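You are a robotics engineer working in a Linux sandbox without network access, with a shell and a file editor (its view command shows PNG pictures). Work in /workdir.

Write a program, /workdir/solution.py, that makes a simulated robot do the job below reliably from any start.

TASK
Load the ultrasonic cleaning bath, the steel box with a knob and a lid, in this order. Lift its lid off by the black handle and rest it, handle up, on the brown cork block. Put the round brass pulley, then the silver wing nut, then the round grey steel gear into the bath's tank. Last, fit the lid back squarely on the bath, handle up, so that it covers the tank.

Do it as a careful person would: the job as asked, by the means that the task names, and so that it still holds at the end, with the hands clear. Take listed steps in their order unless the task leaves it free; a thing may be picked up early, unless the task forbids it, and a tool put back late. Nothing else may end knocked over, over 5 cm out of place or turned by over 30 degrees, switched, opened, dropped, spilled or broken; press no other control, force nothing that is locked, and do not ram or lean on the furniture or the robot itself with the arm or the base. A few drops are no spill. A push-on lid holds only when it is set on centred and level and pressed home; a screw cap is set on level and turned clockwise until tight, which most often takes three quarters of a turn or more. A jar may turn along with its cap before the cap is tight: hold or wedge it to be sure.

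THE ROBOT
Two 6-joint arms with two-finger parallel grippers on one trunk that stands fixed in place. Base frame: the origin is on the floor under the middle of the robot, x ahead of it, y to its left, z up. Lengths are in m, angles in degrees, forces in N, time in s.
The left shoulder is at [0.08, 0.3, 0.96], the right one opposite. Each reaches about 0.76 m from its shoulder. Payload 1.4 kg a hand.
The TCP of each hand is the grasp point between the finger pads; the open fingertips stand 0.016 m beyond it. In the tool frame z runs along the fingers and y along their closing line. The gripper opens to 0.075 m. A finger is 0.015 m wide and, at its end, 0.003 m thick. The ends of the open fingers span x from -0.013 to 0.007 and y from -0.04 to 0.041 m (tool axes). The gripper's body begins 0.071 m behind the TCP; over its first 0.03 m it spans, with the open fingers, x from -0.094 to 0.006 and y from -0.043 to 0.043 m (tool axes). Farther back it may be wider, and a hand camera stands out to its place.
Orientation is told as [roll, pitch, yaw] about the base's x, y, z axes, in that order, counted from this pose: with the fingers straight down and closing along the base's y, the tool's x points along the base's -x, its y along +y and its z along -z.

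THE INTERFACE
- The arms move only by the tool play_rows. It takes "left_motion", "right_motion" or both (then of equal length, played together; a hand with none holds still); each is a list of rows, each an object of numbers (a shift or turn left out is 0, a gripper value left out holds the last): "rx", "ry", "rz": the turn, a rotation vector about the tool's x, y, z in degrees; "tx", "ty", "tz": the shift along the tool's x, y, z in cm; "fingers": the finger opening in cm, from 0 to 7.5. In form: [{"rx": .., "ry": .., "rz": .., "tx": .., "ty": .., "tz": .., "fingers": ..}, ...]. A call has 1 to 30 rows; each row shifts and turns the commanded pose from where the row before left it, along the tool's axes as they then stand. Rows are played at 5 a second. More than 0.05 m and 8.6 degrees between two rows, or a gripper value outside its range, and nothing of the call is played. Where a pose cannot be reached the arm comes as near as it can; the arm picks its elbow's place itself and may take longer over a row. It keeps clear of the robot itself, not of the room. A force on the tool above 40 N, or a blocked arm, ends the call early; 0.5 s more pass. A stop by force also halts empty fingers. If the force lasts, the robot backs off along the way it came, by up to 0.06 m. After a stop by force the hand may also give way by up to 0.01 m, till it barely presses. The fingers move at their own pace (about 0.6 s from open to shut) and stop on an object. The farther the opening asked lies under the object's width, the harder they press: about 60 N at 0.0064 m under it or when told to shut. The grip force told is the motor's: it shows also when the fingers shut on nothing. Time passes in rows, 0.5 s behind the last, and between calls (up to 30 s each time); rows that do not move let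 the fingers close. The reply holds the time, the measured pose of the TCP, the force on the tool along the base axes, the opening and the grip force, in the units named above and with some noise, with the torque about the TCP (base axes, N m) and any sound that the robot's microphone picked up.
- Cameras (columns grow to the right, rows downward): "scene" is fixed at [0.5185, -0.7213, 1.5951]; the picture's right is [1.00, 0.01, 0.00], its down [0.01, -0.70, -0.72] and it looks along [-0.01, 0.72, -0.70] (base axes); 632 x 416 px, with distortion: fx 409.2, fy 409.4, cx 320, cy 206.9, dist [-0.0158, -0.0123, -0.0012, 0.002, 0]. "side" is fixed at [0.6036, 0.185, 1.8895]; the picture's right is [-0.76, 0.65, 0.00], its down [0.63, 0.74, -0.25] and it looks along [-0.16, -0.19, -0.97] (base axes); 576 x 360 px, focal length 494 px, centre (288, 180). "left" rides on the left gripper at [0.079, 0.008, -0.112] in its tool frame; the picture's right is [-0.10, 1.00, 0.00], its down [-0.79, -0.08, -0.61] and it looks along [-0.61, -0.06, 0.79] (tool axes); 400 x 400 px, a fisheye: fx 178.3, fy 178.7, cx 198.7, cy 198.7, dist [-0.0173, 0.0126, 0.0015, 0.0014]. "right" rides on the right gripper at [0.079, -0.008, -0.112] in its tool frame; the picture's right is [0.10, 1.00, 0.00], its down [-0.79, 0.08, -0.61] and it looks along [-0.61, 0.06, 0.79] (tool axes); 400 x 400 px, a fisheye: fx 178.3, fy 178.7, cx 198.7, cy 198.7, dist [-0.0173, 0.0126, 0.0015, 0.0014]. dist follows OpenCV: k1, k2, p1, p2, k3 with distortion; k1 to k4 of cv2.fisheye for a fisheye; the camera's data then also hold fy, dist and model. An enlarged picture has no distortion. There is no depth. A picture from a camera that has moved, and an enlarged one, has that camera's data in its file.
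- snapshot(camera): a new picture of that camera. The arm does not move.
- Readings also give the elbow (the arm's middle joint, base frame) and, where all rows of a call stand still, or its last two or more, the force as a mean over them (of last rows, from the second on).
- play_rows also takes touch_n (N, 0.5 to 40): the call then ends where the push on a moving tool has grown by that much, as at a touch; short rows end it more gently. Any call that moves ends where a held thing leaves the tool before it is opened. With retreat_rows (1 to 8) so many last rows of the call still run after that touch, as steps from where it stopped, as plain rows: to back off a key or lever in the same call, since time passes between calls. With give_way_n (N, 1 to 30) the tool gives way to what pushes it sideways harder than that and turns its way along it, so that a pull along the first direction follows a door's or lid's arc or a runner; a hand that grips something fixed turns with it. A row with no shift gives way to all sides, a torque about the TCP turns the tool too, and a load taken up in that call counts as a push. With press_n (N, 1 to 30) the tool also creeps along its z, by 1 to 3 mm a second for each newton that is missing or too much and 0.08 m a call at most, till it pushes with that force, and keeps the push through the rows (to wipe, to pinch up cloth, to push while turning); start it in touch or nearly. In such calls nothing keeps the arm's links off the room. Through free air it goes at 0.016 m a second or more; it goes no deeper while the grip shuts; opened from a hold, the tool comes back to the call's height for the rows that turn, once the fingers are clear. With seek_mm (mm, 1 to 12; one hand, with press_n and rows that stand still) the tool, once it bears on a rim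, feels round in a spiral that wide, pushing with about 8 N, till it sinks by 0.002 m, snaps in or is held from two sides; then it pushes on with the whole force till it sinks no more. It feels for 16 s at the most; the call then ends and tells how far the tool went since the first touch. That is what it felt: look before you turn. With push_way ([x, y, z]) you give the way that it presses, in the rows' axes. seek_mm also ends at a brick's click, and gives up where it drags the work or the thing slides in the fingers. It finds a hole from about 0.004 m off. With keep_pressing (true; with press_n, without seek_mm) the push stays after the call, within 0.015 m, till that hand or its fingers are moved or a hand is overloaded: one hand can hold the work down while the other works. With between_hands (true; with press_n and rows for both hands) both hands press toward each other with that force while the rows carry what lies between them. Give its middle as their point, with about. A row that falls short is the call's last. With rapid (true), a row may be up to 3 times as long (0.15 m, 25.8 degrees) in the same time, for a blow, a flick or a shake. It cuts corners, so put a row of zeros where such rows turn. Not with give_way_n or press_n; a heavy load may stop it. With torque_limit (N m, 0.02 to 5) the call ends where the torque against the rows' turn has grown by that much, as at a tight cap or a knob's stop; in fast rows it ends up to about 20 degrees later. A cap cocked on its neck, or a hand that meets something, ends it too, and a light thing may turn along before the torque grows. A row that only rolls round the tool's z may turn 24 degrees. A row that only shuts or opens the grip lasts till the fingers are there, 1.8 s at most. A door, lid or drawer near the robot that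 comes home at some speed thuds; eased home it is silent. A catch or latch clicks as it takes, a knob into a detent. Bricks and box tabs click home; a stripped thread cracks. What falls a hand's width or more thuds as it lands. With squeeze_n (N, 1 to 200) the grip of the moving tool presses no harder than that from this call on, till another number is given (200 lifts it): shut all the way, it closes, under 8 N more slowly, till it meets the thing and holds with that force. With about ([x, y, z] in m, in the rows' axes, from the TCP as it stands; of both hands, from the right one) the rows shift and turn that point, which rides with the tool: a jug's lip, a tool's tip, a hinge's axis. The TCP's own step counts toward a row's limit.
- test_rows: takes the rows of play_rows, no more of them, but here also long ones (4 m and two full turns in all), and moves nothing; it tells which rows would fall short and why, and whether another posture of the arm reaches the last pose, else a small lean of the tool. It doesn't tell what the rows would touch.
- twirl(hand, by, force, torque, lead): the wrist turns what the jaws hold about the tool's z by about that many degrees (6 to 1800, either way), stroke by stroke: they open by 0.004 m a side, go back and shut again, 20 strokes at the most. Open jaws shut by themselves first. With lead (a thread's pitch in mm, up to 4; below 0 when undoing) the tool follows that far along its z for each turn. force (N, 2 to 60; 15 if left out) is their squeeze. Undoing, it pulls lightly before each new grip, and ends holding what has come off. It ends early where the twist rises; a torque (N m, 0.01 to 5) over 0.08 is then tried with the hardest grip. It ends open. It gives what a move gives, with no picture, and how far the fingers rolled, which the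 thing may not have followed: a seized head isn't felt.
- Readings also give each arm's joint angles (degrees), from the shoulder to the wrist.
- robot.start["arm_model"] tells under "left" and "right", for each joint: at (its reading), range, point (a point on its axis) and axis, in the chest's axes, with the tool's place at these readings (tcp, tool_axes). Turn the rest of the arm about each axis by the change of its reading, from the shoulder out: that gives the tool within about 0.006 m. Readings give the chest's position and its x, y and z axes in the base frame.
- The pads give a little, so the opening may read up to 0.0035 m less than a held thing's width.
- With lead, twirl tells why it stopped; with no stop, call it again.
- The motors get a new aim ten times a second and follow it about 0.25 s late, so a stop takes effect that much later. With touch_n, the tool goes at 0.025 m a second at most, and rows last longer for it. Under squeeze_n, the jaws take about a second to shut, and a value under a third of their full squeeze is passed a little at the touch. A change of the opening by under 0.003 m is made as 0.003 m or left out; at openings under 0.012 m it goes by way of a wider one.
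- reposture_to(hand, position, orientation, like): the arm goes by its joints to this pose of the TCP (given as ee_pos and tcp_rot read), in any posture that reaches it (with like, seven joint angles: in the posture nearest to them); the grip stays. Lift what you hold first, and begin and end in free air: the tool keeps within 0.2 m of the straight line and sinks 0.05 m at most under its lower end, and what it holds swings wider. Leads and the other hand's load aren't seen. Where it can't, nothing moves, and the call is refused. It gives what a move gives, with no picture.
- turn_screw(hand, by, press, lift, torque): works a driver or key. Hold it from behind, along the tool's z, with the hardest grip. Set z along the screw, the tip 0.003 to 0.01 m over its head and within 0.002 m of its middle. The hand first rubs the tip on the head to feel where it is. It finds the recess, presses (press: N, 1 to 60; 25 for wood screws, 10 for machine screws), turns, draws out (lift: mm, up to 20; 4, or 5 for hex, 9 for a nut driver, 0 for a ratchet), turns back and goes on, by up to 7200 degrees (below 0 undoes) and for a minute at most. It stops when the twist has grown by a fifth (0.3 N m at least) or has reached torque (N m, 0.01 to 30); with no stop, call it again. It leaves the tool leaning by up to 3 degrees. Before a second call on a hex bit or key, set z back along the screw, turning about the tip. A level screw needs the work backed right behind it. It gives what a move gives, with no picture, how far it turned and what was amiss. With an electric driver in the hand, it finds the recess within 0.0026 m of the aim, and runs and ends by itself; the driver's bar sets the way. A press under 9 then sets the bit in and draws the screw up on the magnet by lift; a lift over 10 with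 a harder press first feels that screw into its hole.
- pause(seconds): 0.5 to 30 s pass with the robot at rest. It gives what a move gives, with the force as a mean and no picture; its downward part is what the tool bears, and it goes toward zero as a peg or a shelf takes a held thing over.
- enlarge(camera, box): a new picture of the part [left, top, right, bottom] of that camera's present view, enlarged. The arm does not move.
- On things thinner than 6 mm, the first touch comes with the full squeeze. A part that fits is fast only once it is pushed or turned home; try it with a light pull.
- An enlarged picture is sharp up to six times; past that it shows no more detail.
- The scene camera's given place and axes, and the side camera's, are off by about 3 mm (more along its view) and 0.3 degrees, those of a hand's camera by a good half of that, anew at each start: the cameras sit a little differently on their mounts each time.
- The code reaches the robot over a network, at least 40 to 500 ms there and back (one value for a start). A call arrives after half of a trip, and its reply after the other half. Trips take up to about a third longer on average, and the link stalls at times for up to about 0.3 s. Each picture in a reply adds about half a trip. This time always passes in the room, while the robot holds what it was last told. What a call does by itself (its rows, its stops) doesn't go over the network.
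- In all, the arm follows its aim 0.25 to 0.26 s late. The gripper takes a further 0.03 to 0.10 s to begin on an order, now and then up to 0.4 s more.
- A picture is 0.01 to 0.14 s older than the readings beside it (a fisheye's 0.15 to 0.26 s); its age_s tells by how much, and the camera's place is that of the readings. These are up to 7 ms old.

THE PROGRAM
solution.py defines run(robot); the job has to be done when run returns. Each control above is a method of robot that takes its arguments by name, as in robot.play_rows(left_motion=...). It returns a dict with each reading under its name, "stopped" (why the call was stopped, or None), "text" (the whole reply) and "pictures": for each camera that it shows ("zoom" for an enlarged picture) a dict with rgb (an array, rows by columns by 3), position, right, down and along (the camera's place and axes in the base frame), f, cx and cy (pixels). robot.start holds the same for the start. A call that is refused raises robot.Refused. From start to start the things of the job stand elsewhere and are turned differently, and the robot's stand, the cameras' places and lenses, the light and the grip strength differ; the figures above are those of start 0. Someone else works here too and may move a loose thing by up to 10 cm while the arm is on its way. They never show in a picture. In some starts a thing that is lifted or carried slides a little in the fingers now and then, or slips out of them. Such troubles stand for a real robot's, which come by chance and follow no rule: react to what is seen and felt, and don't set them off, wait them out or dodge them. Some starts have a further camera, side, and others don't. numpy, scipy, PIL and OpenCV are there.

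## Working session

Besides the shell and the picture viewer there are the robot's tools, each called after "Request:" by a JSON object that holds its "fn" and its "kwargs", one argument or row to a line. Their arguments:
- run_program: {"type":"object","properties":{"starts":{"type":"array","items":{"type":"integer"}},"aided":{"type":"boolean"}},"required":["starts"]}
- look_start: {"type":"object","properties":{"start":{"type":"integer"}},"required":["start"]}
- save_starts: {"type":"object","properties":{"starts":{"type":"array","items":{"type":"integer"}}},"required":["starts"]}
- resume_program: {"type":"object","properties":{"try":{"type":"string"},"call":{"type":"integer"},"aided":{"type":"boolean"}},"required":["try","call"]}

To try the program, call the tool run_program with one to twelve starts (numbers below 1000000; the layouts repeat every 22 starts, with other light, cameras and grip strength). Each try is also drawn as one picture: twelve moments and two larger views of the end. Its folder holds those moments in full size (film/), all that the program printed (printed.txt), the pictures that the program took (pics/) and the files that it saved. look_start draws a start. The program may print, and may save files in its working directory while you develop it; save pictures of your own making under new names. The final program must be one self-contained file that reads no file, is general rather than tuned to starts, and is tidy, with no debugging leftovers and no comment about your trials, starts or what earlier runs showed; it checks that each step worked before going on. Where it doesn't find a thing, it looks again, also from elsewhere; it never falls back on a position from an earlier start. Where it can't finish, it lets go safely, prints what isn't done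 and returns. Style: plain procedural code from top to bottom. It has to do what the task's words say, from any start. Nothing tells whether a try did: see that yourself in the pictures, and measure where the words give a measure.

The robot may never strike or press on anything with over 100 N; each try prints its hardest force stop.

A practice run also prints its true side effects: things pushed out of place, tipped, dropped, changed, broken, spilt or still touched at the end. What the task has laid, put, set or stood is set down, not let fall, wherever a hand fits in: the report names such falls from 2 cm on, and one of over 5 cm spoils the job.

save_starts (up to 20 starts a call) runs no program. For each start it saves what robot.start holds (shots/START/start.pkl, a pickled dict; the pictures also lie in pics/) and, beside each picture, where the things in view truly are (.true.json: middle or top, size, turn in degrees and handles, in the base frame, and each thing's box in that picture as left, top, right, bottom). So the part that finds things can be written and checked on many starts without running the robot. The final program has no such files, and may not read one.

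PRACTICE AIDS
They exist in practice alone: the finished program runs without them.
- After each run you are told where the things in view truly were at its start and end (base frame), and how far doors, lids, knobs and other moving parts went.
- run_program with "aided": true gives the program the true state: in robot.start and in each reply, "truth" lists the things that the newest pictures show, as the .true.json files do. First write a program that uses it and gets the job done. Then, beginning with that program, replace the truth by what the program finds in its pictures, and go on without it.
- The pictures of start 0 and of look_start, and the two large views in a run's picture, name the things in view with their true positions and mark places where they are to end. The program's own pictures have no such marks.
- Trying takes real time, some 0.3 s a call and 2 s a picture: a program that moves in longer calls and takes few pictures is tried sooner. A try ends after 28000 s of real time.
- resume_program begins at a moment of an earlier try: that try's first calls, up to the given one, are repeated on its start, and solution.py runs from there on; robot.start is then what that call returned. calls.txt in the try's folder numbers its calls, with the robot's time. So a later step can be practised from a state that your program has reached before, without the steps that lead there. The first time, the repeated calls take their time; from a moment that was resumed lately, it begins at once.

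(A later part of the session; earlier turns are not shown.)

Request:
{"fn": "run_program", "kwargs": {
  "starts": [222,223,224,225,226,227,228,229,230,231,233,234]
}}

```text
start 222: the program ran to its end; ended at 657 s after 260 calls; force stops 0; side effects: none; picture: runs/024_start222/film.png
truly, at the start (base frame, m): bath lid middle [0.523, -0.03, 0.976], turned -104.0 degrees; sanding block middle [0.47, 0.201, 0.795], turned 27.0 degrees; brass pulley middle [0.64, -0.331, 0.79], turned 153.0 degrees; wing nut middle [0.499, -0.375, 0.79], turned -168.0 degrees; steel gear middle [0.471, -0.218, 0.789], turned -95.0 degrees; ultrasonic bath middle [0.535, -0.033, 0.87], turned -104.0 degrees; ultrasonic bath power button middle [0.424, -0.102, 0.806], slid to -0.0 (shut 0.0, open 0.002); large screwdriver middle [0.544, 0.493, 0.792], turned -112.0 degrees; bath cord middle [0.61, -0.167, 0.799]; bath plug middle [0.648, -0.25, 0.8], turned -93.0 degrees; ultrasonic bath timer knob middle [0.433, -0.042, 0.812], turned to 0.0 degrees (shut 0.0, open 270.0); t-handle key middle [0.595, 0.435, 0.784], turned -35.0 degrees; small screwdriver middle [0.539, 0.556, 0.786], turned -128.0 degrees; black lever middle [0.605, 0.502, 0.787], turned -162.0 degrees; sheet offcut middle [0.696, 0.355, 0.781], turned -90.0 degrees; digital scale tare button middle [0.709, -0.38, 0.799], slid to -0.0 (shut 0.0, open 0.002)
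truly, at the end (base frame, m): bath lid middle [0.527, -0.033, 0.976], turned -104.0 degrees; sanding block middle [0.471, 0.201, 0.795], turned 27.0 degrees; brass pulley middle [0.528, -0.104, 0.85], turned -133.0 degrees; wing nut middle [0.56, 0.052, 0.85], turned -94.0 degrees; steel gear middle [0.535, -0.078, 0.858], turned -91.0 degrees; ultrasonic bath middle [0.535, -0.033, 0.87], turned -104.0 degrees; feed handwheel middle [0.462, 0.63, 0.815], turned to 0.0 degrees (shut 0.0, open 360.0); cross slide handwheel middle [0.384, 0.753, 0.827], turned to -0.0 degrees (shut 0.0, open 360.0); tailstock handwheel middle [0.526, 0.612, 0.883], turned to -0.0 degrees (shut 0.0, open 360.0); cross slide middle [0.472, 0.743, 0.849], slid to -0.0 (shut -0.022, open 0.009); live centre middle [0.526, 0.706, 0.885], turned to 0.0 degrees (shut 0.0, open 360.0); large screwdriver middle [0.544, 0.493, 0.792], turned -112.0 degrees; small screwdriver middle [0.539, 0.556, 0.786], turned -128.0 degrees; paper strip middle [0.44, 0.764, 0.788], its own corners [[0.433, 0.878, 0.788], [0.433, 0.651, 0.788], [0.446, 0.651, 0.788], [0.446, 0.878, 0.788]], 100% lying open
truly, parts that move: ultrasonic bath power button slides from 0 (shut) to 2 (open) mm: -0 at the start, -0 to -0 on the way, -0 at the end; ultrasonic bath timer knob turns from 0 (shut) to 270 (open) degrees: 0 at the start, 0 to 0 on the way, 0 at the end; digital scale tare button slides from 0 (shut) to 2 (open) mm: -0 at the start, -0 to -0 on the way, -0 at the end; feed handwheel turns from 0 (shut) to 360 (open) degrees: 0 at the start, 0 to 0 on the way, 0 at the end; cross slide handwheel turns from 0 (shut) to 360 (open) degrees: -0 at the start, -0 to -0 on the way, -0 at the end; tailstock handwheel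 turns from 0 (shut) to 360 (open) degrees: -0 at the start, -0 to -0 on the way, -0 at the end; cross slide slides from -22 (shut) to 9 (open) mm: -0 at the start, -0 to -0 on the way, -0 at the end; live centre turns from 0 (shut) to 360 (open) degrees: 0 at the start, 0 to 0 on the way, 0 at the end
Done.

start 223: the program ran to its end; ended at 555 s after 248 calls; force stops 0; side effects: none; picture: runs/024_start223/film.png
truly, at the start (base frame, m): bath lid middle [0.54, -0.04, 0.976], turned -90.0 degrees; sanding block middle [0.495, 0.188, 0.795], turned -79.0 degrees; brass pulley middle [0.552, -0.378, 0.79], turned 32.0 degrees; wing nut middle [0.493, -0.28, 0.79], turned -11.0 degrees; steel gear middle [0.484, -0.378, 0.789], turned 103.0 degrees; ultrasonic bath middle [0.552, -0.04, 0.87], turned -90.0 degrees; ultrasonic bath power button middle [0.462, -0.135, 0.806], slid to -0.0 (shut 0.0, open 0.002); ultrasonic bath timer knob middle [0.456, -0.074, 0.812], turned to 0.0 degrees (shut 0.0, open 270.0); large screwdriver middle [0.544, 0.543, 0.792], turned -112.0 degrees; bath plug middle [0.652, -0.194, 0.8], turned -85.0 degrees; t-handle key middle [0.595, 0.485, 0.784], turned -35.0 degrees; bath cord middle [0.646, -0.145, 0.794]; digital scale tare button middle [0.709, -0.33, 0.799], slid to -0.0 (shut 0.0, open 0.002); sheet offcut middle [0.696, 0.405, 0.781], turned -90.0 degrees; small screwdriver middle [0.539, 0.606, 0.786], turned -128.0 degrees; black lever middle [0.605, 0.552, 0.787], turned -162.0 degrees
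truly, at the end (base frame, m): bath lid middle [0.543, -0.043, 0.976], turned -90.0 degrees; sanding block middle [0.495, 0.188, 0.795], turned -79.0 degrees; brass pulley middle [0.56, -0.12, 0.85], turned 89.0 degrees; steel gear middle [0.551, 0.046, 0.849], turned -137.0 degrees; ultrasonic bath middle [0.552, -0.04, 0.87], turned -90.0 degrees; feed handwheel middle [0.462, 0.68, 0.815], turned to 0.0 degrees (shut 0.0, open 360.0); tailstock handwheel middle [0.526, 0.662, 0.883], turned to -0.0 degrees (shut 0.0, open 360.0); large screwdriver middle [0.544, 0.543, 0.792], turned -112.0 degrees; cross slide handwheel middle [0.384, 0.803, 0.827], turned to -0.0 degrees (shut 0.0, open 360.0); small screwdriver middle [0.539, 0.606, 0.786], turned -128.0 degrees; cross slide middle [0.472, 0.793, 0.849], slid to -0.0 (shut -0.022, open 0.009); paper strip middle [0.44, 0.814, 0.788], its own corners [[0.433, 0.928, 0.788], [0.433, 0.701, 0.788], [0.446, 0.701, 0.788], [0.446, 0.928, 0.788]], 100% lying open; black lever middle [0.605, 0.552, 0.787], turned -162.0 degrees
truly, parts that move: ultrasonic bath power button slides from 0 (shut) to 2 (open) mm: -0 at the start, -0 to -0 on the way, -0 at the end; ultrasonic bath timer knob turns from 0 (shut) to 270 (open) degrees: 0 at the start, 0 to 0 on the way, 0 at the end; digital scale tare button slides from 0 (shut) to 2 (open) mm: -0 at the start, -0 to -0 on the way, -0 at the end; feed handwheel turns from 0 (shut) to 360 (open) degrees: 0 at the start, 0 to 0 on the way, 0 at the end; tailstock handwheel turns from 0 (shut) to 360 (open) degrees: -0 at the start, -0 to -0 on the way, -0 at the end; cross slide handwheel turns from 0 (shut) to 360 (open) degrees: -0 at the start, -0 to -0 on the way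, -0 at the end; cross slide slides from -22 (shut) to 9 (open) mm: -0 at the start, -0 to -0 on the way, -0 at the end; drill lever turns from 0 (shut) to 72 (open) degrees: -0 at the start, -0 to -0 on the way, -0 at the end
Done.

start 224: the program ran to its end; ended at 629 s after 284 calls; force stops 0; side effects: none; picture: runs/024_start224/film.png
truly, at the start (base frame, m): bath lid middle [0.54, -0.04, 0.976], turned -90.0 degrees; sanding block middle [0.512, 0.255, 0.795], turned 11.0 degrees; brass pulley middle [0.62, -0.31, 0.79], turned 105.0 degrees; wing nut middle [0.503, -0.311, 0.79], turned -87.0 degrees; steel gear middle [0.563, -0.33, 0.789], turned -88.0 degrees; ultrasonic bath middle [0.552, -0.04, 0.87], turned -90.0 degrees; ultrasonic bath power button middle [0.462, -0.135, 0.806], slid to -0.0 (shut 0.0, open 0.002); ultrasonic bath timer knob middle [0.456, -0.074, 0.812], turned to 0.0 degrees (shut 0.0, open 270.0); large screwdriver middle [0.544, 0.543, 0.792], turned -112.0 degrees; bath plug middle [0.652, -0.194, 0.8], turned -85.0 degrees; t-handle key middle [0.595, 0.485, 0.784], turned -35.0 degrees; bath cord middle [0.646, -0.145, 0.794]; digital scale tare button middle [0.709, -0.33, 0.799], slid to -0.0 (shut 0.0, open 0.002); sheet offcut middle [0.696, 0.405, 0.781], turned -90.0 degrees; small screwdriver middle [0.539, 0.606, 0.786], turned -128.0 degrees; black lever middle [0.605, 0.552, 0.787], turned -162.0 degrees
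truly, at the end (base frame, m): bath lid middle [0.544, -0.044, 0.976], turned -89.0 degrees; sanding block middle [0.512, 0.255, 0.795], turned 11.0 degrees; brass pulley middle [0.566, -0.122, 0.85], turned -165.0 degrees; wing nut middle [0.555, -0.016, 0.85], turned -87.0 degrees; steel gear middle [0.553, 0.046, 0.849], turned 2.0 degrees; ultrasonic bath middle [0.552, -0.04, 0.87], turned -90.0 degrees; feed handwheel middle [0.462, 0.68, 0.815], turned to 0.0 degrees (shut 0.0, open 360.0); tailstock handwheel middle [0.526, 0.662, 0.883], turned to -0.0 degrees (shut 0.0, open 360.0); cross slide handwheel middle [0.384, 0.803, 0.827], turned to -0.0 degrees (shut 0.0, open 360.0); large screwdriver middle [0.544, 0.543, 0.792], turned -112.0 degrees; small screwdriver middle [0.539, 0.606, 0.786], turned -128.0 degrees; live centre middle [0.526, 0.756, 0.885], turned to 0.0 degrees (shut 0.0, open 360.0); cross slide middle [0.472, 0.793, 0.849], slid to -0.0 (shut -0.022, open 0.009); lathe carriage middle [0.466, 0.803, 0.825], slid to 0.0 (shut -0.066, open 0.018)
truly, parts that move: ultrasonic bath power button slides from 0 (shut) to 2 (open) mm: -0 at the start, -0 to -0 on the way, -0 at the end; ultrasonic bath timer knob turns from 0 (shut) to 270 (open) degrees: 0 at the start, 0 to 0 on the way, 0 at the end; digital scale tare button slides from 0 (shut) to 2 (open) mm: -0 at the start, -0 to -0 on the way, -0 at the end; feed handwheel turns from 0 (shut) to 360 (open) degrees: 0 at the start, 0 to 0 on the way, 0 at the end; tailstock handwheel turns from 0 (shut) to 360 (open) degrees: -0 at the start, -0 to -0 on the way, -0 at the end; cross slide handwheel turns from 0 (shut) to 360 (open) degrees: -0 at the start, -0 to -0 on the way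, -0 at the end; live centre turns from 0 (shut) to 360 (open) degrees: 0 at the start, 0 to 0 on the way, 0 at the end; cross slide slides from -22 (shut) to 9 (open) mm: -0 at the start, -0 to -0 on the way, -0 at the end
Done.

start 225: the program ran to its end; ended at 531 s after 243 calls; force stops 0; side effects: none; picture: runs/024_start225/film.png
truly, at the start (base frame, m): bath lid middle [0.513, 0.092, 0.976], turned 177.0 degrees; sanding block middle [0.463, 0.355, 0.795], turned -116.0 degrees; brass pulley middle [0.634, -0.351, 0.79], turned 116.0 degrees; wing nut middle [0.47, -0.168, 0.79], turned 141.0 degrees; steel gear middle [0.527, -0.247, 0.789], turned -94.0 degrees; ultrasonic bath middle [0.512, 0.08, 0.87], turned 177.0 degrees; ultrasonic bath power button middle [0.423, 0.176, 0.806], slid to -0.0 (shut 0.0, open 0.002); ultrasonic bath timer knob middle [0.484, 0.178, 0.812], turned to 0.0 degrees (shut 0.0, open 270.0); bath cord middle [0.534, -0.07, 0.798]; bath plug middle [0.649, -0.1, 0.8], turned -90.0 degrees; digital scale tare button middle [0.709, -0.23, 0.799], slid to -0.0 (shut 0.0, open 0.002); job card middle [0.705, -0.435, 0.781], turned -96.0 degrees; large screwdriver middle [0.544, 0.643, 0.792], turned -112.0 degrees; brass bar middle [0.745, 0.296, 0.791], turned 86.0 degrees; t-handle key middle [0.595, 0.585, 0.784], turned -35.0 degrees; aluminium bar middle [0.745, 0.339, 0.791], turned 87.0 degrees
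truly, at the end (base frame, m): bath lid middle [0.514, 0.09, 0.976], turned 177.0 degrees; sanding block middle [0.463, 0.355, 0.795], turned -116.0 degrees; brass pulley middle [0.44, 0.112, 0.85], turned 123.0 degrees; steel gear middle [0.476, 0.098, 0.849], turned 158.0 degrees; ultrasonic bath middle [0.512, 0.08, 0.87], turned 177.0 degrees; large screwdriver middle [0.544, 0.643, 0.792], turned -112.0 degrees; feed handwheel middle [0.462, 0.78, 0.815], turned to 0.0 degrees (shut 0.0, open 360.0); tailstock handwheel middle [0.526, 0.762, 0.883], turned to -0.0 degrees (shut 0.0, open 360.0)
truly, parts that move: ultrasonic bath power button slides from 0 (shut) to 2 (open) mm: -0 at the start, -0 to -0 on the way, -0 at the end; ultrasonic bath timer knob turns from 0 (shut) to 270 (open) degrees: 0 at the start, 0 to 0 on the way, 0 at the end; digital scale tare button slides from 0 (shut) to 2 (open) mm: -0 at the start, -0 to -0 on the way, -0 at the end; feed handwheel turns from 0 (shut) to 360 (open) degrees: 0 at the start, 0 to 0 on the way, 0 at the end; tailstock handwheel turns from 0 (shut) to 360 (open) degrees: -0 at the start, -0 to -0 on the way, -0 at the end; drill lever turns from 0 (shut) to 72 (open) degrees: -0 at the start, -0 to -0 on the way, -0 at the end; drill switch turns from 0 (shut) to 24 (open) degrees: 0 at the start, 0 to 0 on the way, 0 at the end; drill quill slides from 0 (shut) to 36 (open) mm: -0 at the start, -0 to -0 on the way, -0 at the end
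Done.

start 226: the program ran to its end; ended at 737 s after 297 calls; force stops 0; side effects: none; picture: runs/024_start226/film.png
truly, at the start (base frame, m): bath lid middle [0.59, 0.21, 0.976], turned -90.0 degrees; sanding block middle [0.568, 0.536, 0.795], turned -159.0 degrees; brass pulley middle [0.626, -0.115, 0.79], turned -138.0 degrees; wing nut middle [0.474, 0.139, 0.79], turned 150.0 degrees; steel gear middle [0.631, 0.019, 0.789], turned 154.0 degrees; ultrasonic bath middle [0.602, 0.21, 0.87], turned -90.0 degrees; ultrasonic bath timer knob middle [0.506, 0.176, 0.812], turned to 0.0 degrees (shut 0.0, open 270.0); ultrasonic bath power button middle [0.512, 0.115, 0.806], slid to -0.0 (shut 0.0, open 0.002); emery stick middle [0.741, 0.245, 0.785], turned 85.0 degrees; bath cord middle [0.696, 0.105, 0.794]; job card middle [0.755, -0.285, 0.781], turned -96.0 degrees; bath plug middle [0.702, 0.056, 0.8], turned -85.0 degrees; measuring jug middle [0.771, -0.462, 0.845], turned -140.0 degrees; hand file middle [0.788, 0.236, 0.791], turned 94.0 degrees; digital scale tare button middle [0.759, -0.08, 0.799], slid to -0.0 (shut 0.0, open 0.002); brass bar middle [0.795, 0.446, 0.791], turned 86.0 degrees
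truly, at the end (base frame, m): bath lid middle [0.592, 0.209, 0.976], turned -90.0 degrees; sanding block middle [0.568, 0.536, 0.795], turned -159.0 degrees; brass pulley middle [0.616, 0.146, 0.85], turned -14.0 degrees; wing nut middle [0.621, 0.181, 0.85], turned -103.0 degrees; steel gear middle [0.617, 0.288, 0.849], turned 63.0 degrees; ultrasonic bath middle [0.602, 0.21, 0.87], turned -90.0 degrees
truly, parts that move: ultrasonic bath timer knob turns from 0 (shut) to 270 (open) degrees: 0 at the start, 0 to 0 on the way, 0 at the end; ultrasonic bath power button slides from 0 (shut) to 2 (open) mm: -0 at the start, -0 to -0 on the way, -0 at the end; digital scale tare button slides from 0 (shut) to 2 (open) mm: -0 at the start, -0 to -0 on the way, -0 at the end; drill lever turns from 0 (shut) to 72 (open) degrees: -0 at the start, -0 to -0 on the way, -0 at the end; drill switch turns from 0 (shut) to 24 (open) degrees: 0 at the start, 0 to 0 on the way, 0 at the end; drill quill slides from 0 (shut) to 36 (open) mm: -0 at the start, -0 to -0 on the way, -0 at the end; drill chuck turns from 0 (shut) to 360 (open) degrees: 0 at the start, 0 to 0 on the way, 0 at the end; tailstock handwheel turns from 0 (shut) to 360 (open) degrees: -0 at the start, -0 to -0 on the way, -0 at the end
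Done.

start 227: the program ran to its end; ended at 493 s after 215 calls; force stops 0; side effects: none; picture: runs/024_start227/film.png
truly, at the start (base frame, m): bath lid middle [0.39, 0.21, 0.976], turned -90.0 degrees; sanding block middle [0.372, 0.49, 0.795], turned 132.0 degrees; brass pulley middle [0.483, -0.201, 0.79], turned -40.0 degrees; wing nut middle [0.319, 0.05, 0.79], turned 159.0 degrees; steel gear middle [0.479, -0.082, 0.789], turned 79.0 degrees; ultrasonic bath middle [0.402, 0.21, 0.87], turned -90.0 degrees; job card middle [0.555, -0.285, 0.781], turned -96.0 degrees; measuring jug middle [0.571, -0.462, 0.845], turned -140.0 degrees; ink pad middle [0.675, -0.335, 0.788], turned -90.0 degrees; digital scale tare button middle [0.559, -0.08, 0.799], slid to -0.0 (shut 0.0, open 0.002); inspection stamp middle [0.67, -0.24, 0.811], turned -67.0 degrees; soap cup middle [0.705, -0.428, 0.815], turned -102.0 degrees; ultrasonic bath timer knob middle [0.306, 0.176, 0.812], turned to 0.0 degrees (shut 0.0, open 270.0); bath plug middle [0.502, 0.056, 0.8], turned -85.0 degrees; digital scale middle [0.645, -0.025, 0.789], turned -90.0 degrees; large screwdriver middle [0.394, 0.793, 0.792], turned -112.0 degrees
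truly, at the end (base frame, m): bath lid middle [0.385, 0.499, 0.826], turned -20.0 degrees; sanding block middle [0.373, 0.491, 0.795], turned 132.0 degrees; brass pulley middle [0.422, 0.296, 0.85], turned 80.0 degrees; wing nut middle [0.319, 0.05, 0.79], turned 159.0 degrees; steel gear middle [0.479, -0.082, 0.789], turned 79.0 degrees; ultrasonic bath middle [0.402, 0.21, 0.87], turned -90.0 degrees; large screwdriver middle [0.394, 0.793, 0.792], turned -112.0 degrees; measuring jug middle [0.571, -0.462, 0.845], turned -140.0 degrees; ultrasonic bath timer knob middle [0.306, 0.176, 0.812], turned to 0.0 degrees (shut 0.0, open 270.0); t-handle key middle [0.445, 0.735, 0.784], turned -35.0 degrees
truly, parts that move: digital scale tare button slides from 0 (shut) to 2 (open) mm: -0 at the start, -0 to -0 on the way, -0 at the end; ultrasonic bath timer knob turns from 0 (shut) to 270 (open) degrees: 0 at the start, 0 to 0 on the way, 0 at the end; ultrasonic bath power button slides from 0 (shut) to 2 (open) mm: -0 at the start, -0 to -0 on the way, -0 at the end; drill lever turns from 0 (shut) to 72 (open) degrees: -0 at the start, -0 to -0 on the way, -0 at the end; drill switch turns from 0 (shut) to 24 (open) degrees: 0 at the start, 0 to 0 on the way, 0 at the end; drill quill slides from 0 (shut) to 36 (open) mm: -0 at the start, -0 to -0 on the way, -0 at the end; drill chuck turns from 0 (shut) to 360 (open) degrees: 0 at the start, 0 to 0 on the way, 0 at the end; table clamp screw turns from 0 (shut) to 360 (open) degrees: 0 at the start, 0 to 0 on the way, 0 at the end
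Not done: wing nut in the tank, steel gear in the tank, lid back on the bath

start 228: the program ran to its end; ended at 586 s after 260 calls; force stops 0; side effects: none; picture: runs/024_start228/film.png
truly, at the start (base frame, m): bath lid middle [0.39, 0.21, 0.976], turned -90.0 degrees; sanding block middle [0.306, 0.438, 0.795], turned 15.0 degrees; brass pulley middle [0.487, -0.007, 0.79], turned -33.0 degrees; wing nut middle [0.271, 0.017, 0.79], turned -103.0 degrees; steel gear middle [0.383, 0.023, 0.789], turned -114.0 degrees; ultrasonic bath middle [0.402, 0.21, 0.87], turned -90.0 degrees; job card middle [0.555, -0.285, 0.781], turned -96.0 degrees; measuring jug middle [0.571, -0.462, 0.845], turned -140.0 degrees; ink pad middle [0.675, -0.335, 0.788], turned -90.0 degrees; digital scale tare button middle [0.559, -0.08, 0.799], slid to -0.0 (shut 0.0, open 0.002); inspection stamp middle [0.67, -0.24, 0.811], turned -67.0 degrees; soap cup middle [0.705, -0.428, 0.815], turned -102.0 degrees; ultrasonic bath timer knob middle [0.306, 0.176, 0.812], turned to 0.0 degrees (shut 0.0, open 270.0); bath plug middle [0.502, 0.056, 0.8], turned -85.0 degrees; digital scale middle [0.645, -0.025, 0.789], turned -90.0 degrees; large screwdriver middle [0.394, 0.793, 0.792], turned -112.0 degrees
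truly, at the end (base frame, m): bath lid middle [0.392, 0.213, 0.976], turned -90.0 degrees; sanding block middle [0.306, 0.438, 0.795], turned 14.0 degrees; brass pulley middle [0.414, 0.3, 0.85], turned 22.0 degrees; wing nut middle [0.442, 0.277, 0.845], turned -125.0 degrees; steel gear middle [0.366, 0.206, 0.849], turned 165.0 degrees; ultrasonic bath middle [0.402, 0.21, 0.87], turned -90.0 degrees; large screwdriver middle [0.394, 0.793, 0.792], turned -112.0 degrees; ultrasonic bath timer knob middle [0.306, 0.176, 0.812], turned to 0.0 degrees (shut 0.0, open 270.0); t-handle key middle [0.445, 0.735, 0.784], turned -35.0 degrees; measuring jug middle [0.571, -0.462, 0.845], turned -140.0 degrees; sheet offcut middle [0.546, 0.655, 0.781], turned -90.0 degrees
truly, parts that move: digital scale tare button slides from 0 (shut) to 2 (open) mm: -0 at the start, -0 to -0 on the way, -0 at the end; ultrasonic bath timer knob turns from 0 (shut) to 270 (open) degrees: 0 at the start, 0 to 0 on the way, 0 at the end; drill lever turns from 0 (shut) to 72 (open) degrees: -0 at the start, -0 to -0 on the way, -0 at the end; drill switch turns from 0 (shut) to 24 (open) degrees: 0 at the start, 0 to 0 on the way, 0 at the end; ultrasonic bath power button slides from 0 (shut) to 2 (open) mm: -0 at the start, -0 to -0 on the way, -0 at the end; drill quill slides from 0 (shut) to 36 (open) mm: -0 at the start, -0 to -0 on the way, -0 at the end; drill chuck turns from 0 (shut) to 360 (open) degrees: 0 at the start, 0 to 0 on the way, 0 at the end; table clamp screw turns from 0 (shut) to 360 (open) degrees: 0 at the start, 0 to 0 on the way, 0 at the end
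Done.

start 229: the program ran to its end; ended at 597 s after 267 calls; force stops 0; side effects: none; picture: runs/024_start229/film.png
truly, at the start (base frame, m): bath lid middle [0.595, -0.079, 0.976], turned -94.0 degrees; sanding block middle [0.525, 0.236, 0.795], turned 151.0 degrees; brass pulley middle [0.565, -0.373, 0.79], turned 87.0 degrees; wing nut middle [0.506, -0.422, 0.79], turned 34.0 degrees; steel gear middle [0.502, -0.349, 0.789], turned -21.0 degrees; ultrasonic bath middle [0.607, -0.08, 0.87], turned -94.0 degrees; ultrasonic bath power button middle [0.511, -0.168, 0.806], slid to -0.0 (shut 0.0, open 0.002); ultrasonic bath timer knob middle [0.508, -0.107, 0.812], turned to 0.0 degrees (shut 0.0, open 270.0); large screwdriver middle [0.594, 0.493, 0.792], turned -112.0 degrees; t-handle key middle [0.645, 0.435, 0.784], turned -35.0 degrees; bath plug middle [0.702, -0.243, 0.8], turned -83.0 degrees; small screwdriver middle [0.589, 0.556, 0.786], turned -128.0 degrees; bath cord middle [0.698, -0.193, 0.795]; black lever middle [0.655, 0.502, 0.787], turned -162.0 degrees; feed handwheel middle [0.512, 0.63, 0.815], turned to 0.0 degrees (shut 0.0, open 360.0); tailstock handwheel middle [0.576, 0.612, 0.883], turned to -0.0 degrees (shut 0.0, open 360.0)
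truly, at the end (base frame, m): bath lid middle [0.597, -0.08, 0.976], turned -94.0 degrees; sanding block middle [0.525, 0.236, 0.795], turned 151.0 degrees; brass pulley middle [0.63, 0.007, 0.85], turned 175.0 degrees; wing nut middle [0.636, -0.163, 0.85], turned 86.0 degrees; steel gear middle [0.625, -0.051, 0.849], turned -131.0 degrees; ultrasonic bath middle [0.607, -0.08, 0.87], turned -94.0 degrees; feed handwheel middle [0.512, 0.63, 0.815], turned to 0.0 degrees (shut 0.0, open 360.0); large screwdriver middle [0.594, 0.493, 0.792], turned -112.0 degrees
truly, parts that move: ultrasonic bath power button slides from 0 (shut) to 2 (open) mm: -0 at the start, -0 to -0 on the way, -0 at the end; ultrasonic bath timer knob turns from 0 (shut) to 270 (open) degrees: 0 at the start, 0 to 0 on the way, 0 at the end; feed handwheel turns from 0 (shut) to 360 (open) degrees: 0 at the start, 0 to 0 on the way, 0 at the end; tailstock handwheel turns from 0 (shut) to 360 (open) degrees: -0 at the start, -0 to -0 on the way, -0 at the end; digital scale tare button slides from 0 (shut) to 2 (open) mm: -0 at the start, -0 to -0 on the way, -0 at the end; cross slide slides from -22 (shut) to 9 (open) mm: -0 at the start, -0 to -0 on the way, -0 at the end; lathe carriage slides from -66 (shut) to 18 (open) mm: 0 at the start, 0 to 0 on the way, 0 at the end; drill switch turns from 0 (shut) to 24 (open) degrees: 0 at the start, 0 to 0 on the way, 0 at the end
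Done.

start 230: the program ran to its end; ended at 598 s after 265 calls; force stops 0; side effects: none; picture: runs/024_start230/film.png
truly, at the start (base frame, m): bath lid middle [0.518, -0.143, 0.976], turned -90.0 degrees; sanding block middle [0.477, 0.118, 0.795], turned 99.0 degrees; brass pulley middle [0.578, -0.484, 0.79], turned 177.0 degrees; wing nut middle [0.421, -0.32, 0.79], turned 129.0 degrees; steel gear middle [0.507, -0.39, 0.789], turned -70.0 degrees; ultrasonic bath middle [0.53, -0.143, 0.87], turned -90.0 degrees; ultrasonic bath power button middle [0.439, -0.237, 0.806], slid to -0.0 (shut 0.0, open 0.002); ultrasonic bath timer knob middle [0.433, -0.177, 0.812], turned to 0.0 degrees (shut 0.0, open 270.0); large screwdriver middle [0.544, 0.493, 0.792], turned -112.0 degrees; t-handle key middle [0.595, 0.435, 0.784], turned -35.0 degrees; small screwdriver middle [0.539, 0.556, 0.786], turned -128.0 degrees; black lever middle [0.605, 0.502, 0.787], turned -162.0 degrees; sheet offcut middle [0.696, 0.355, 0.781], turned -90.0 degrees; tailstock handwheel middle [0.526, 0.612, 0.883], turned to -0.0 degrees (shut 0.0, open 360.0); feed handwheel middle [0.462, 0.63, 0.815], turned to 0.0 degrees (shut 0.0, open 360.0); spacer tube middle [0.726, 0.352, 0.787], turned -117.0 degrees
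truly, at the end (base frame, m): bath lid middle [0.521, -0.143, 0.976], turned -89.0 degrees; sanding block middle [0.477, 0.118, 0.795], turned 100.0 degrees; brass pulley middle [0.531, -0.092, 0.85], turned 103.0 degrees; steel gear middle [0.538, -0.17, 0.849], turned -47.0 degrees; ultrasonic bath middle [0.53, -0.143, 0.87], turned -90.0 degrees; feed handwheel middle [0.462, 0.63, 0.815], turned to 0.0 degrees (shut 0.0, open 360.0); cross slide handwheel middle [0.384, 0.753, 0.827], turned to -0.0 degrees (shut 0.0, open 360.0); tailstock handwheel middle [0.526, 0.612, 0.883], turned to -0.0 degrees (shut 0.0, open 360.0); cross slide middle [0.472, 0.743, 0.849], slid to -0.0 (shut -0.022, open 0.009); large screwdriver middle [0.544, 0.493, 0.792], turned -112.0 degrees; small screwdriver middle [0.539, 0.556, 0.786], turned -128.0 degrees; lathe carriage middle [0.466, 0.753, 0.825], slid to 0.0 (shut -0.066, open 0.018); paper strip middle [0.44, 0.764, 0.788], its own corners [[0.433, 0.878, 0.788], [0.433, 0.651, 0.788], [0.446, 0.651, 0.788], [0.446, 0.878, 0.788]], 100% lying open; ultrasonic bath power button middle [0.439, -0.237, 0.806], slid to -0.0 (shut 0.0, open 0.002); half-turned bar middle [0.526, 0.777, 0.885], turned 86.0 degrees
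truly, parts that move: ultrasonic bath power button slides from 0 (shut) to 2 (open) mm: -0 at the start, -0 to -0 on the way, -0 at the end; ultrasonic bath timer knob turns from 0 (shut) to 270 (open) degrees: 0 at the start, 0 to 0 on the way, 0 at the end; tailstock handwheel turns from 0 (shut) to 360 (open) degrees: -0 at the start, -0 to -0 on the way, -0 at the end; feed handwheel turns from 0 (shut) to 360 (open) degrees: 0 at the start, 0 to 0 on the way, 0 at the end; cross slide handwheel turns from 0 (shut) to 360 (open) degrees: -0 at the start, -0 to -0 on the way, -0 at the end; cross slide slides from -22 (shut) to 9 (open) mm: -0 at the start, -0 to -0 on the way, -0 at the end; lathe carriage slides from -66 (shut) to 18 (open) mm: 0 at the start, 0 to 0 on the way, 0 at the end; drill lever turns from 0 (shut) to 72 (open) degrees: -0 at the start, -0 to -0 on the way, -0 at the end
Done.

start 231: the program ran to its end; ended at 475 s after 210 calls; force stops 0; side effects: none; picture: runs/024_start231/film.png
truly, at the start (base frame, m): bath lid middle [0.49, 0.21, 0.976], turned -90.0 degrees; sanding block middle [0.386, 0.413, 0.795], turned 91.0 degrees; brass pulley middle [0.488, -0.1, 0.79], turned 157.0 degrees; wing nut middle [0.38, 0.101, 0.79], turned -33.0 degrees; steel gear middle [0.453, 0.028, 0.789], turned -119.0 degrees; ultrasonic bath middle [0.502, 0.21, 0.87], turned -90.0 degrees; ultrasonic bath timer knob middle [0.406, 0.176, 0.812], turned to 0.0 degrees (shut 0.0, open 270.0); ultrasonic bath power button middle [0.412, 0.115, 0.806], slid to -0.0 (shut 0.0, open 0.002); job card middle [0.655, -0.285, 0.781], turned -96.0 degrees; measuring jug middle [0.671, -0.462, 0.845], turned -140.0 degrees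; emery stick middle [0.641, 0.245, 0.785], turned 85.0 degrees; digital scale tare button middle [0.659, -0.08, 0.799], slid to -0.0 (shut 0.0, open 0.002); bath cord middle [0.596, 0.105, 0.794]; ink pad middle [0.775, -0.335, 0.788], turned -90.0 degrees; inspection stamp middle [0.77, -0.24, 0.811], turned -67.0 degrees; bath plug middle [0.602, 0.056, 0.8], turned -85.0 degrees
truly, at the end (base frame, m): bath lid middle [0.494, 0.21, 0.976], turned -89.0 degrees; sanding block middle [0.387, 0.414, 0.795], turned 91.0 degrees; brass pulley middle [0.5, 0.237, 0.85], turned 115.0 degrees; steel gear middle [0.508, 0.134, 0.849], turned 118.0 degrees; ultrasonic bath middle [0.502, 0.21, 0.87], turned -90.0 degrees; large screwdriver middle [0.494, 0.793, 0.792], turned -112.0 degrees; ultrasonic bath timer knob middle [0.406, 0.176, 0.812], turned to 0.0 degrees (shut 0.0, open 270.0)
truly, parts that move: ultrasonic bath timer knob turns from 0 (shut) to 270 (open) degrees: 0 at the start, 0 to 0 on the way, 0 at the end; ultrasonic bath power button slides from 0 (shut) to 2 (open) mm: -0 at the start, -0 to -0 on the way, -0 at the end; digital scale tare button slides from 0 (shut) to 2 (open) mm: -0 at the start, -0 to -0 on the way, -0 at the end; drill lever turns from 0 (shut) to 72 (open) degrees: -0 at the start, -0 to -0 on the way, -0 at the end; drill switch turns from 0 (shut) to 24 (open) degrees: 0 at the start, 0 to 0 on the way, 0 at the end; drill quill slides from 0 (shut) to 36 (open) mm: -0 at the start, -0 to -0 on the way, -0 at the end; table clamp screw turns from 0 (shut) to 360 (open) degrees: 0 at the start, 0 to 0 on the way, 0 at the end
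Done.

start 233: the program ran to its end; ended at 778 s after 305 calls; force stops 0; side effects: none; picture: runs/024_start233/film.png
truly, at the start (base frame, m): bath lid middle [0.59, 0.01, 0.976], turned -90.0 degrees; sanding block middle [0.569, 0.275, 0.795], turned 155.0 degrees; brass pulley middle [0.7, -0.286, 0.79], turned 17.0 degrees; wing nut middle [0.476, -0.247, 0.79], turned -72.0 degrees; steel gear middle [0.536, -0.275, 0.789], turned 178.0 degrees; ultrasonic bath middle [0.602, 0.01, 0.87], turned -90.0 degrees; ultrasonic bath power button middle [0.512, -0.085, 0.806], slid to -0.0 (shut 0.0, open 0.002); ultrasonic bath timer knob middle [0.506, -0.024, 0.812], turned to 0.0 degrees (shut 0.0, open 270.0); large screwdriver middle [0.594, 0.593, 0.792], turned -112.0 degrees; bath plug middle [0.702, -0.144, 0.8], turned -85.0 degrees; t-handle key middle [0.645, 0.535, 0.784], turned -35.0 degrees; digital scale tare button middle [0.759, -0.28, 0.799], slid to -0.0 (shut 0.0, open 0.002); bath cord middle [0.696, -0.095, 0.794]; sheet offcut middle [0.746, 0.455, 0.781], turned -90.0 degrees; small screwdriver middle [0.589, 0.656, 0.786], turned -128.0 degrees; black lever middle [0.655, 0.602, 0.787], turned -162.0 degrees
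truly, at the end (base frame, m): bath lid middle [0.591, 0.012, 0.976], turned -90.0 degrees; sanding block middle [0.569, 0.275, 0.795], turned 155.0 degrees; brass pulley middle [0.638, 0.083, 0.85], turned 50.0 degrees; steel gear middle [0.636, -0.059, 0.853], turned -103.0 degrees; ultrasonic bath middle [0.602, 0.01, 0.87], turned -90.0 degrees; feed handwheel middle [0.512, 0.73, 0.815], turned to 0.0 degrees (shut 0.0, open 360.0)
truly, parts that move: ultrasonic bath power button slides from 0 (shut) to 2 (open) mm: -0 at the start, -0 to -0 on the way, -0 at the end; ultrasonic bath timer knob turns from 0 (shut) to 270 (open) degrees: 0 at the start, 0 to 0 on the way, 0 at the end; digital scale tare button slides from 0 (shut) to 2 (open) mm: -0 at the start, -0 to -0 on the way, -0 at the end; feed handwheel turns from 0 (shut) to 360 (open) degrees: 0 at the start, 0 to 0 on the way, 0 at the end; tailstock handwheel turns from 0 (shut) to 360 (open) degrees: -0 at the start, -0 to -0 on the way, -0 at the end; drill lever turns from 0 (shut) to 72 (open) degrees: -0 at the start, -0 to -0 on the way, -0 at the end; drill switch turns from 0 (shut) to 24 (open) degrees: 0 at the start, 0 to 0 on the way, 0 at the end; table clamp screw turns from 0 (shut) to 360 (open) degrees: 0 at the start, 0 to 0 on the way, 0 at the end
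Done.

start 234: the program ran to its end; ended at 706 s after 293 calls; force stops 0; side effects: none; picture: runs/024_start234/film.png
truly, at the start (base frame, m): bath lid middle [0.59, 0.01, 0.976], turned -90.0 degrees; sanding block middle [0.509, 0.331, 0.795], turned 47.0 degrees; brass pulley middle [0.69, -0.24, 0.79], turned 154.0 degrees; wing nut middle [0.478, -0.253, 0.79], turned 50.0 degrees; steel gear middle [0.576, -0.299, 0.789], turned -97.0 degrees; ultrasonic bath middle [0.602, 0.01, 0.87], turned -90.0 degrees; ultrasonic bath power button middle [0.512, -0.085, 0.806], slid to -0.0 (shut 0.0, open 0.002); ultrasonic bath timer knob middle [0.506, -0.024, 0.812], turned to 0.0 degrees (shut 0.0, open 270.0); large screwdriver middle [0.594, 0.593, 0.792], turned -112.0 degrees; bath plug middle [0.702, -0.144, 0.8], turned -85.0 degrees; t-handle key middle [0.645, 0.535, 0.784], turned -35.0 degrees; digital scale tare button middle [0.759, -0.28, 0.799], slid to -0.0 (shut 0.0, open 0.002); bath cord middle [0.696, -0.095, 0.794]; sheet offcut middle [0.746, 0.455, 0.781], turned -90.0 degrees; small screwdriver middle [0.589, 0.656, 0.786], turned -128.0 degrees; black lever middle [0.655, 0.602, 0.787], turned -162.0 degrees
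truly, at the end (base frame, m): bath lid middle [0.593, 0.01, 0.976], turned -89.0 degrees; sanding block middle [0.509, 0.331, 0.795], turned 47.0 degrees; brass pulley middle [0.627, 0.1, 0.85], turned -123.0 degrees; wing nut middle [0.637, 0.026, 0.85], turned -83.0 degrees; steel gear middle [0.616, 0.075, 0.858], turned -23.0 degrees; ultrasonic bath middle [0.602, 0.01, 0.87], turned -90.0 degrees
truly, parts that move: ultrasonic bath power button slides from 0 (shut) to 2 (open) mm: -0 at the start, -0 to -0 on the way, -0 at the end; ultrasonic bath timer knob turns from 0 (shut) to 270 (open) degrees: 0 at the start, 0 to 0 on the way, 0 at the end; digital scale tare button slides from 0 (shut) to 2 (open) mm: -0 at the start, -0 to -0 on the way, -0 at the end; feed handwheel turns from 0 (shut) to 360 (open) degrees: 0 at the start, 0 to 0 on the way, 0 at the end; tailstock handwheel turns from 0 (shut) to 360 (open) degrees: -0 at the start, -0 to -0 on the way, -0 at the end; drill lever turns from 0 (shut) to 72 (open) degrees: -0 at the start, -0 to -0 on the way, -0 at the end; drill switch turns from 0 (shut) to 24 (open) degrees: 0 at the start, 0 to 0 on the way, 0 at the end; drill quill slides from 0 (shut) to 36 (open) mm: -0 at the start, -0 to -0 on the way, -0 at the end
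Done.
```

```bash
cd /workdir && ls runs | tail -15 && ls runs/024_start227 && cat runs/024_start227/printed.txt && ls runs/024_start227/pics | head -100 && cat runs/024_start227/calls.txt | cut -c1-160 | tail -170 | head -120
```

```text
023_start102
023_start113
023_start120
024_start222
024_start223
024_start224
024_start225
024_start226
024_start227
024_start228
024_start229
024_start230
024_start231
024_start233
024_start234
calls.txt
film
film.png
pics
printed.txt
solution.py
Not done: wing nut in the tank, steel gear in the tank, lid back on the bath
000_left.json
000_left.png
000_right.json
000_right.png
000_scene.json
000_scene.png
000_side.json
000_side.png
001_scene.json
001_scene.png
002_side.json
002_side.png
006_zoom.json
006_zoom.png
010_left.json
010_left.png
013_left.json
013_left.png
015_left.json
015_left.png
018_left.json
018_left.png
020_left.json
020_left.png
023_left.json
023_left.png
026_left.json
026_left.png
028_left.json
028_left.png
029_zoom.json
029_zoom.png
031_zoom.json
031_zoom.png
034_left.json
034_left.png
039_left.json
039_left.png
042_left.json
042_left.png
043_zoom.json
043_zoom.png
044_zoom.json
044_zoom.png
047_left.json
047_left.png
051_left.json
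051_left.png
081_left.json
081_left.png
085_zoom.json
085_zoom.png
086_zoom.json
086_zoom.png
088_zoom.json
088_zoom.png
092_right.json
092_right.png
094_right.json
094_right.png
096_right.json
096_right.png
100_right.json
100_right.png
102_right.json
102_right.png
105_right.json
105_right.png
107_right.json
107_right.png
109_right.json
109_right.png
112_zoom.json
112_zoom.png
114_right.json
114_right.png
115_zoom.json
115_zoom.png
118_zoom.json
118_zoom.png
133_zoom.json
133_zoom.png
134_right.json
134_right.png
165_zoom.json
165_zoom.png
171_zoom.json
171_zoom.png
173_right.json
173_right.png
175_zoom.json
175_zoom.png
188_right.json
188_right.png
190_zoom.json
190_zoom.png
202_right.json
202_right.png
203_zoom.json
203_zoom.png
46 111.1 s play_rows
47 112.6 s play_rows
48 116.3 s play_rows
49 118.0 s play_rows
50 119.5 s play_rows
51 120.9 s play_rows
52 122.4 s play_rows
53 123.9 s play_rows
54 125.4 s play_rows
55 127.7 s play_rows
56 130.1 s play_rows
57 132.4 s play_rows
58 133.4 s play_rows
59 135.3 s play_rows
60 137.4 s play_rows
61 141.7 s play_rows
62 141.9 s snapshot
63 151.6 s play_rows
64 152.4 s play_rows
65 152.6 s enlarge
66 162.8 s enlarge
67 163.1 s enlarge
68 170.6 s play_rows
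69 172.8 s play_rows
70 173.0 s snapshot
71 175.7 s play_rows
72 175.9 s snapshot
73 179.4 s play_rows
74 179.7 s snapshot
75 186.4 s play_rows
76 187.7 s play_rows
77 187.9 s snapshot
78 192.2 s play_rows
79 192.4 s snapshot
80 196.8 s play_rows
81 196.9 s snapshot
82 199.9 s play_rows
83 200.3 s snapshot
84 204.1 s play_rows
85 204.2 s snapshot
86 214.9 s play_rows
87 215.0 s enlarge
88 219.9 s play_rows
89 220.1 s snapshot
90 220.4 s enlarge
91 221.8 s play_rows
92 224.9 s play_rows
93 225.0 s enlarge
94 227.0 s play_rows
95 228.9 s play_rows
96 230.8 s play_rows
97 232.5 s play_rows
98 234.7 s play_rows
99 236.3 s play_rows
100 238.8 s play_rows
101 240.5 s play_rows
102 251.0 s play_rows
103 254.3 s play_rows
104 255.8 s play_rows
105 255.9 s enlarge
106 256.2 s snapshot
107 261.0 s play_rows
108 262.8 s play_rows
109 264.5 s play_rows
110 267.8 s play_rows
111 269.5 s play_rows
112 270.9 s play_rows
113 272.8 s play_rows
114 275.4 s play_rows
115 277.0 s play_rows
116 279.5 s play_rows
117 281.2 s play_rows
118 282.9 s play_rows
119 284.9 s play_rows
120 286.4 s play_rows
121 288.3 s play_rows
122 289.4 s play_rows
123 291.6 s play_rows
124 293.5 s play_rows
125 295.6 s play_rows
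126 297.1 s play_rows
127 299.4 s play_rows
128 302.0 s play_rows
129 305.5 s play_rows
130 312.3 s play_rows
131 314.2 s play_rows
132 315.9 s play_rows
133 316.0 s enlarge
134 318.8 s play_rows
135 320.4 s play_rows
136 321.9 s play_rows
137 323.6 s play_rows
138 325.1 s play_rows
139 325.2 s enlarge
140 329.2 s play_rows
141 329.5 s snapshot
142 332.5 s play_rows
143 332.6 s enlarge
144 333.8 s play_rows
145 336.7 s play_rows
146 338.4 s play_rows
147 340.1 s play_rows
148 341.4 s play_rows
149 343.1 s play_rows
150 344.7 s play_rows
151 346.4 s play_rows
152 348.1 s play_rows
153 352.1 s play_rows
154 352.2 s snapshot
155 354.8 s play_rows
156 354.9 s enlarge
157 356.3 s play_rows
158 360.0 s play_rows
159 363.1 s play_rows
160 365.7 s play_rows
161 368.2 s play_rows
162 370.7 s play_rows
163 373.2 s play_rows
164 375.6 s play_rows
165 378.1 s play_rows
```

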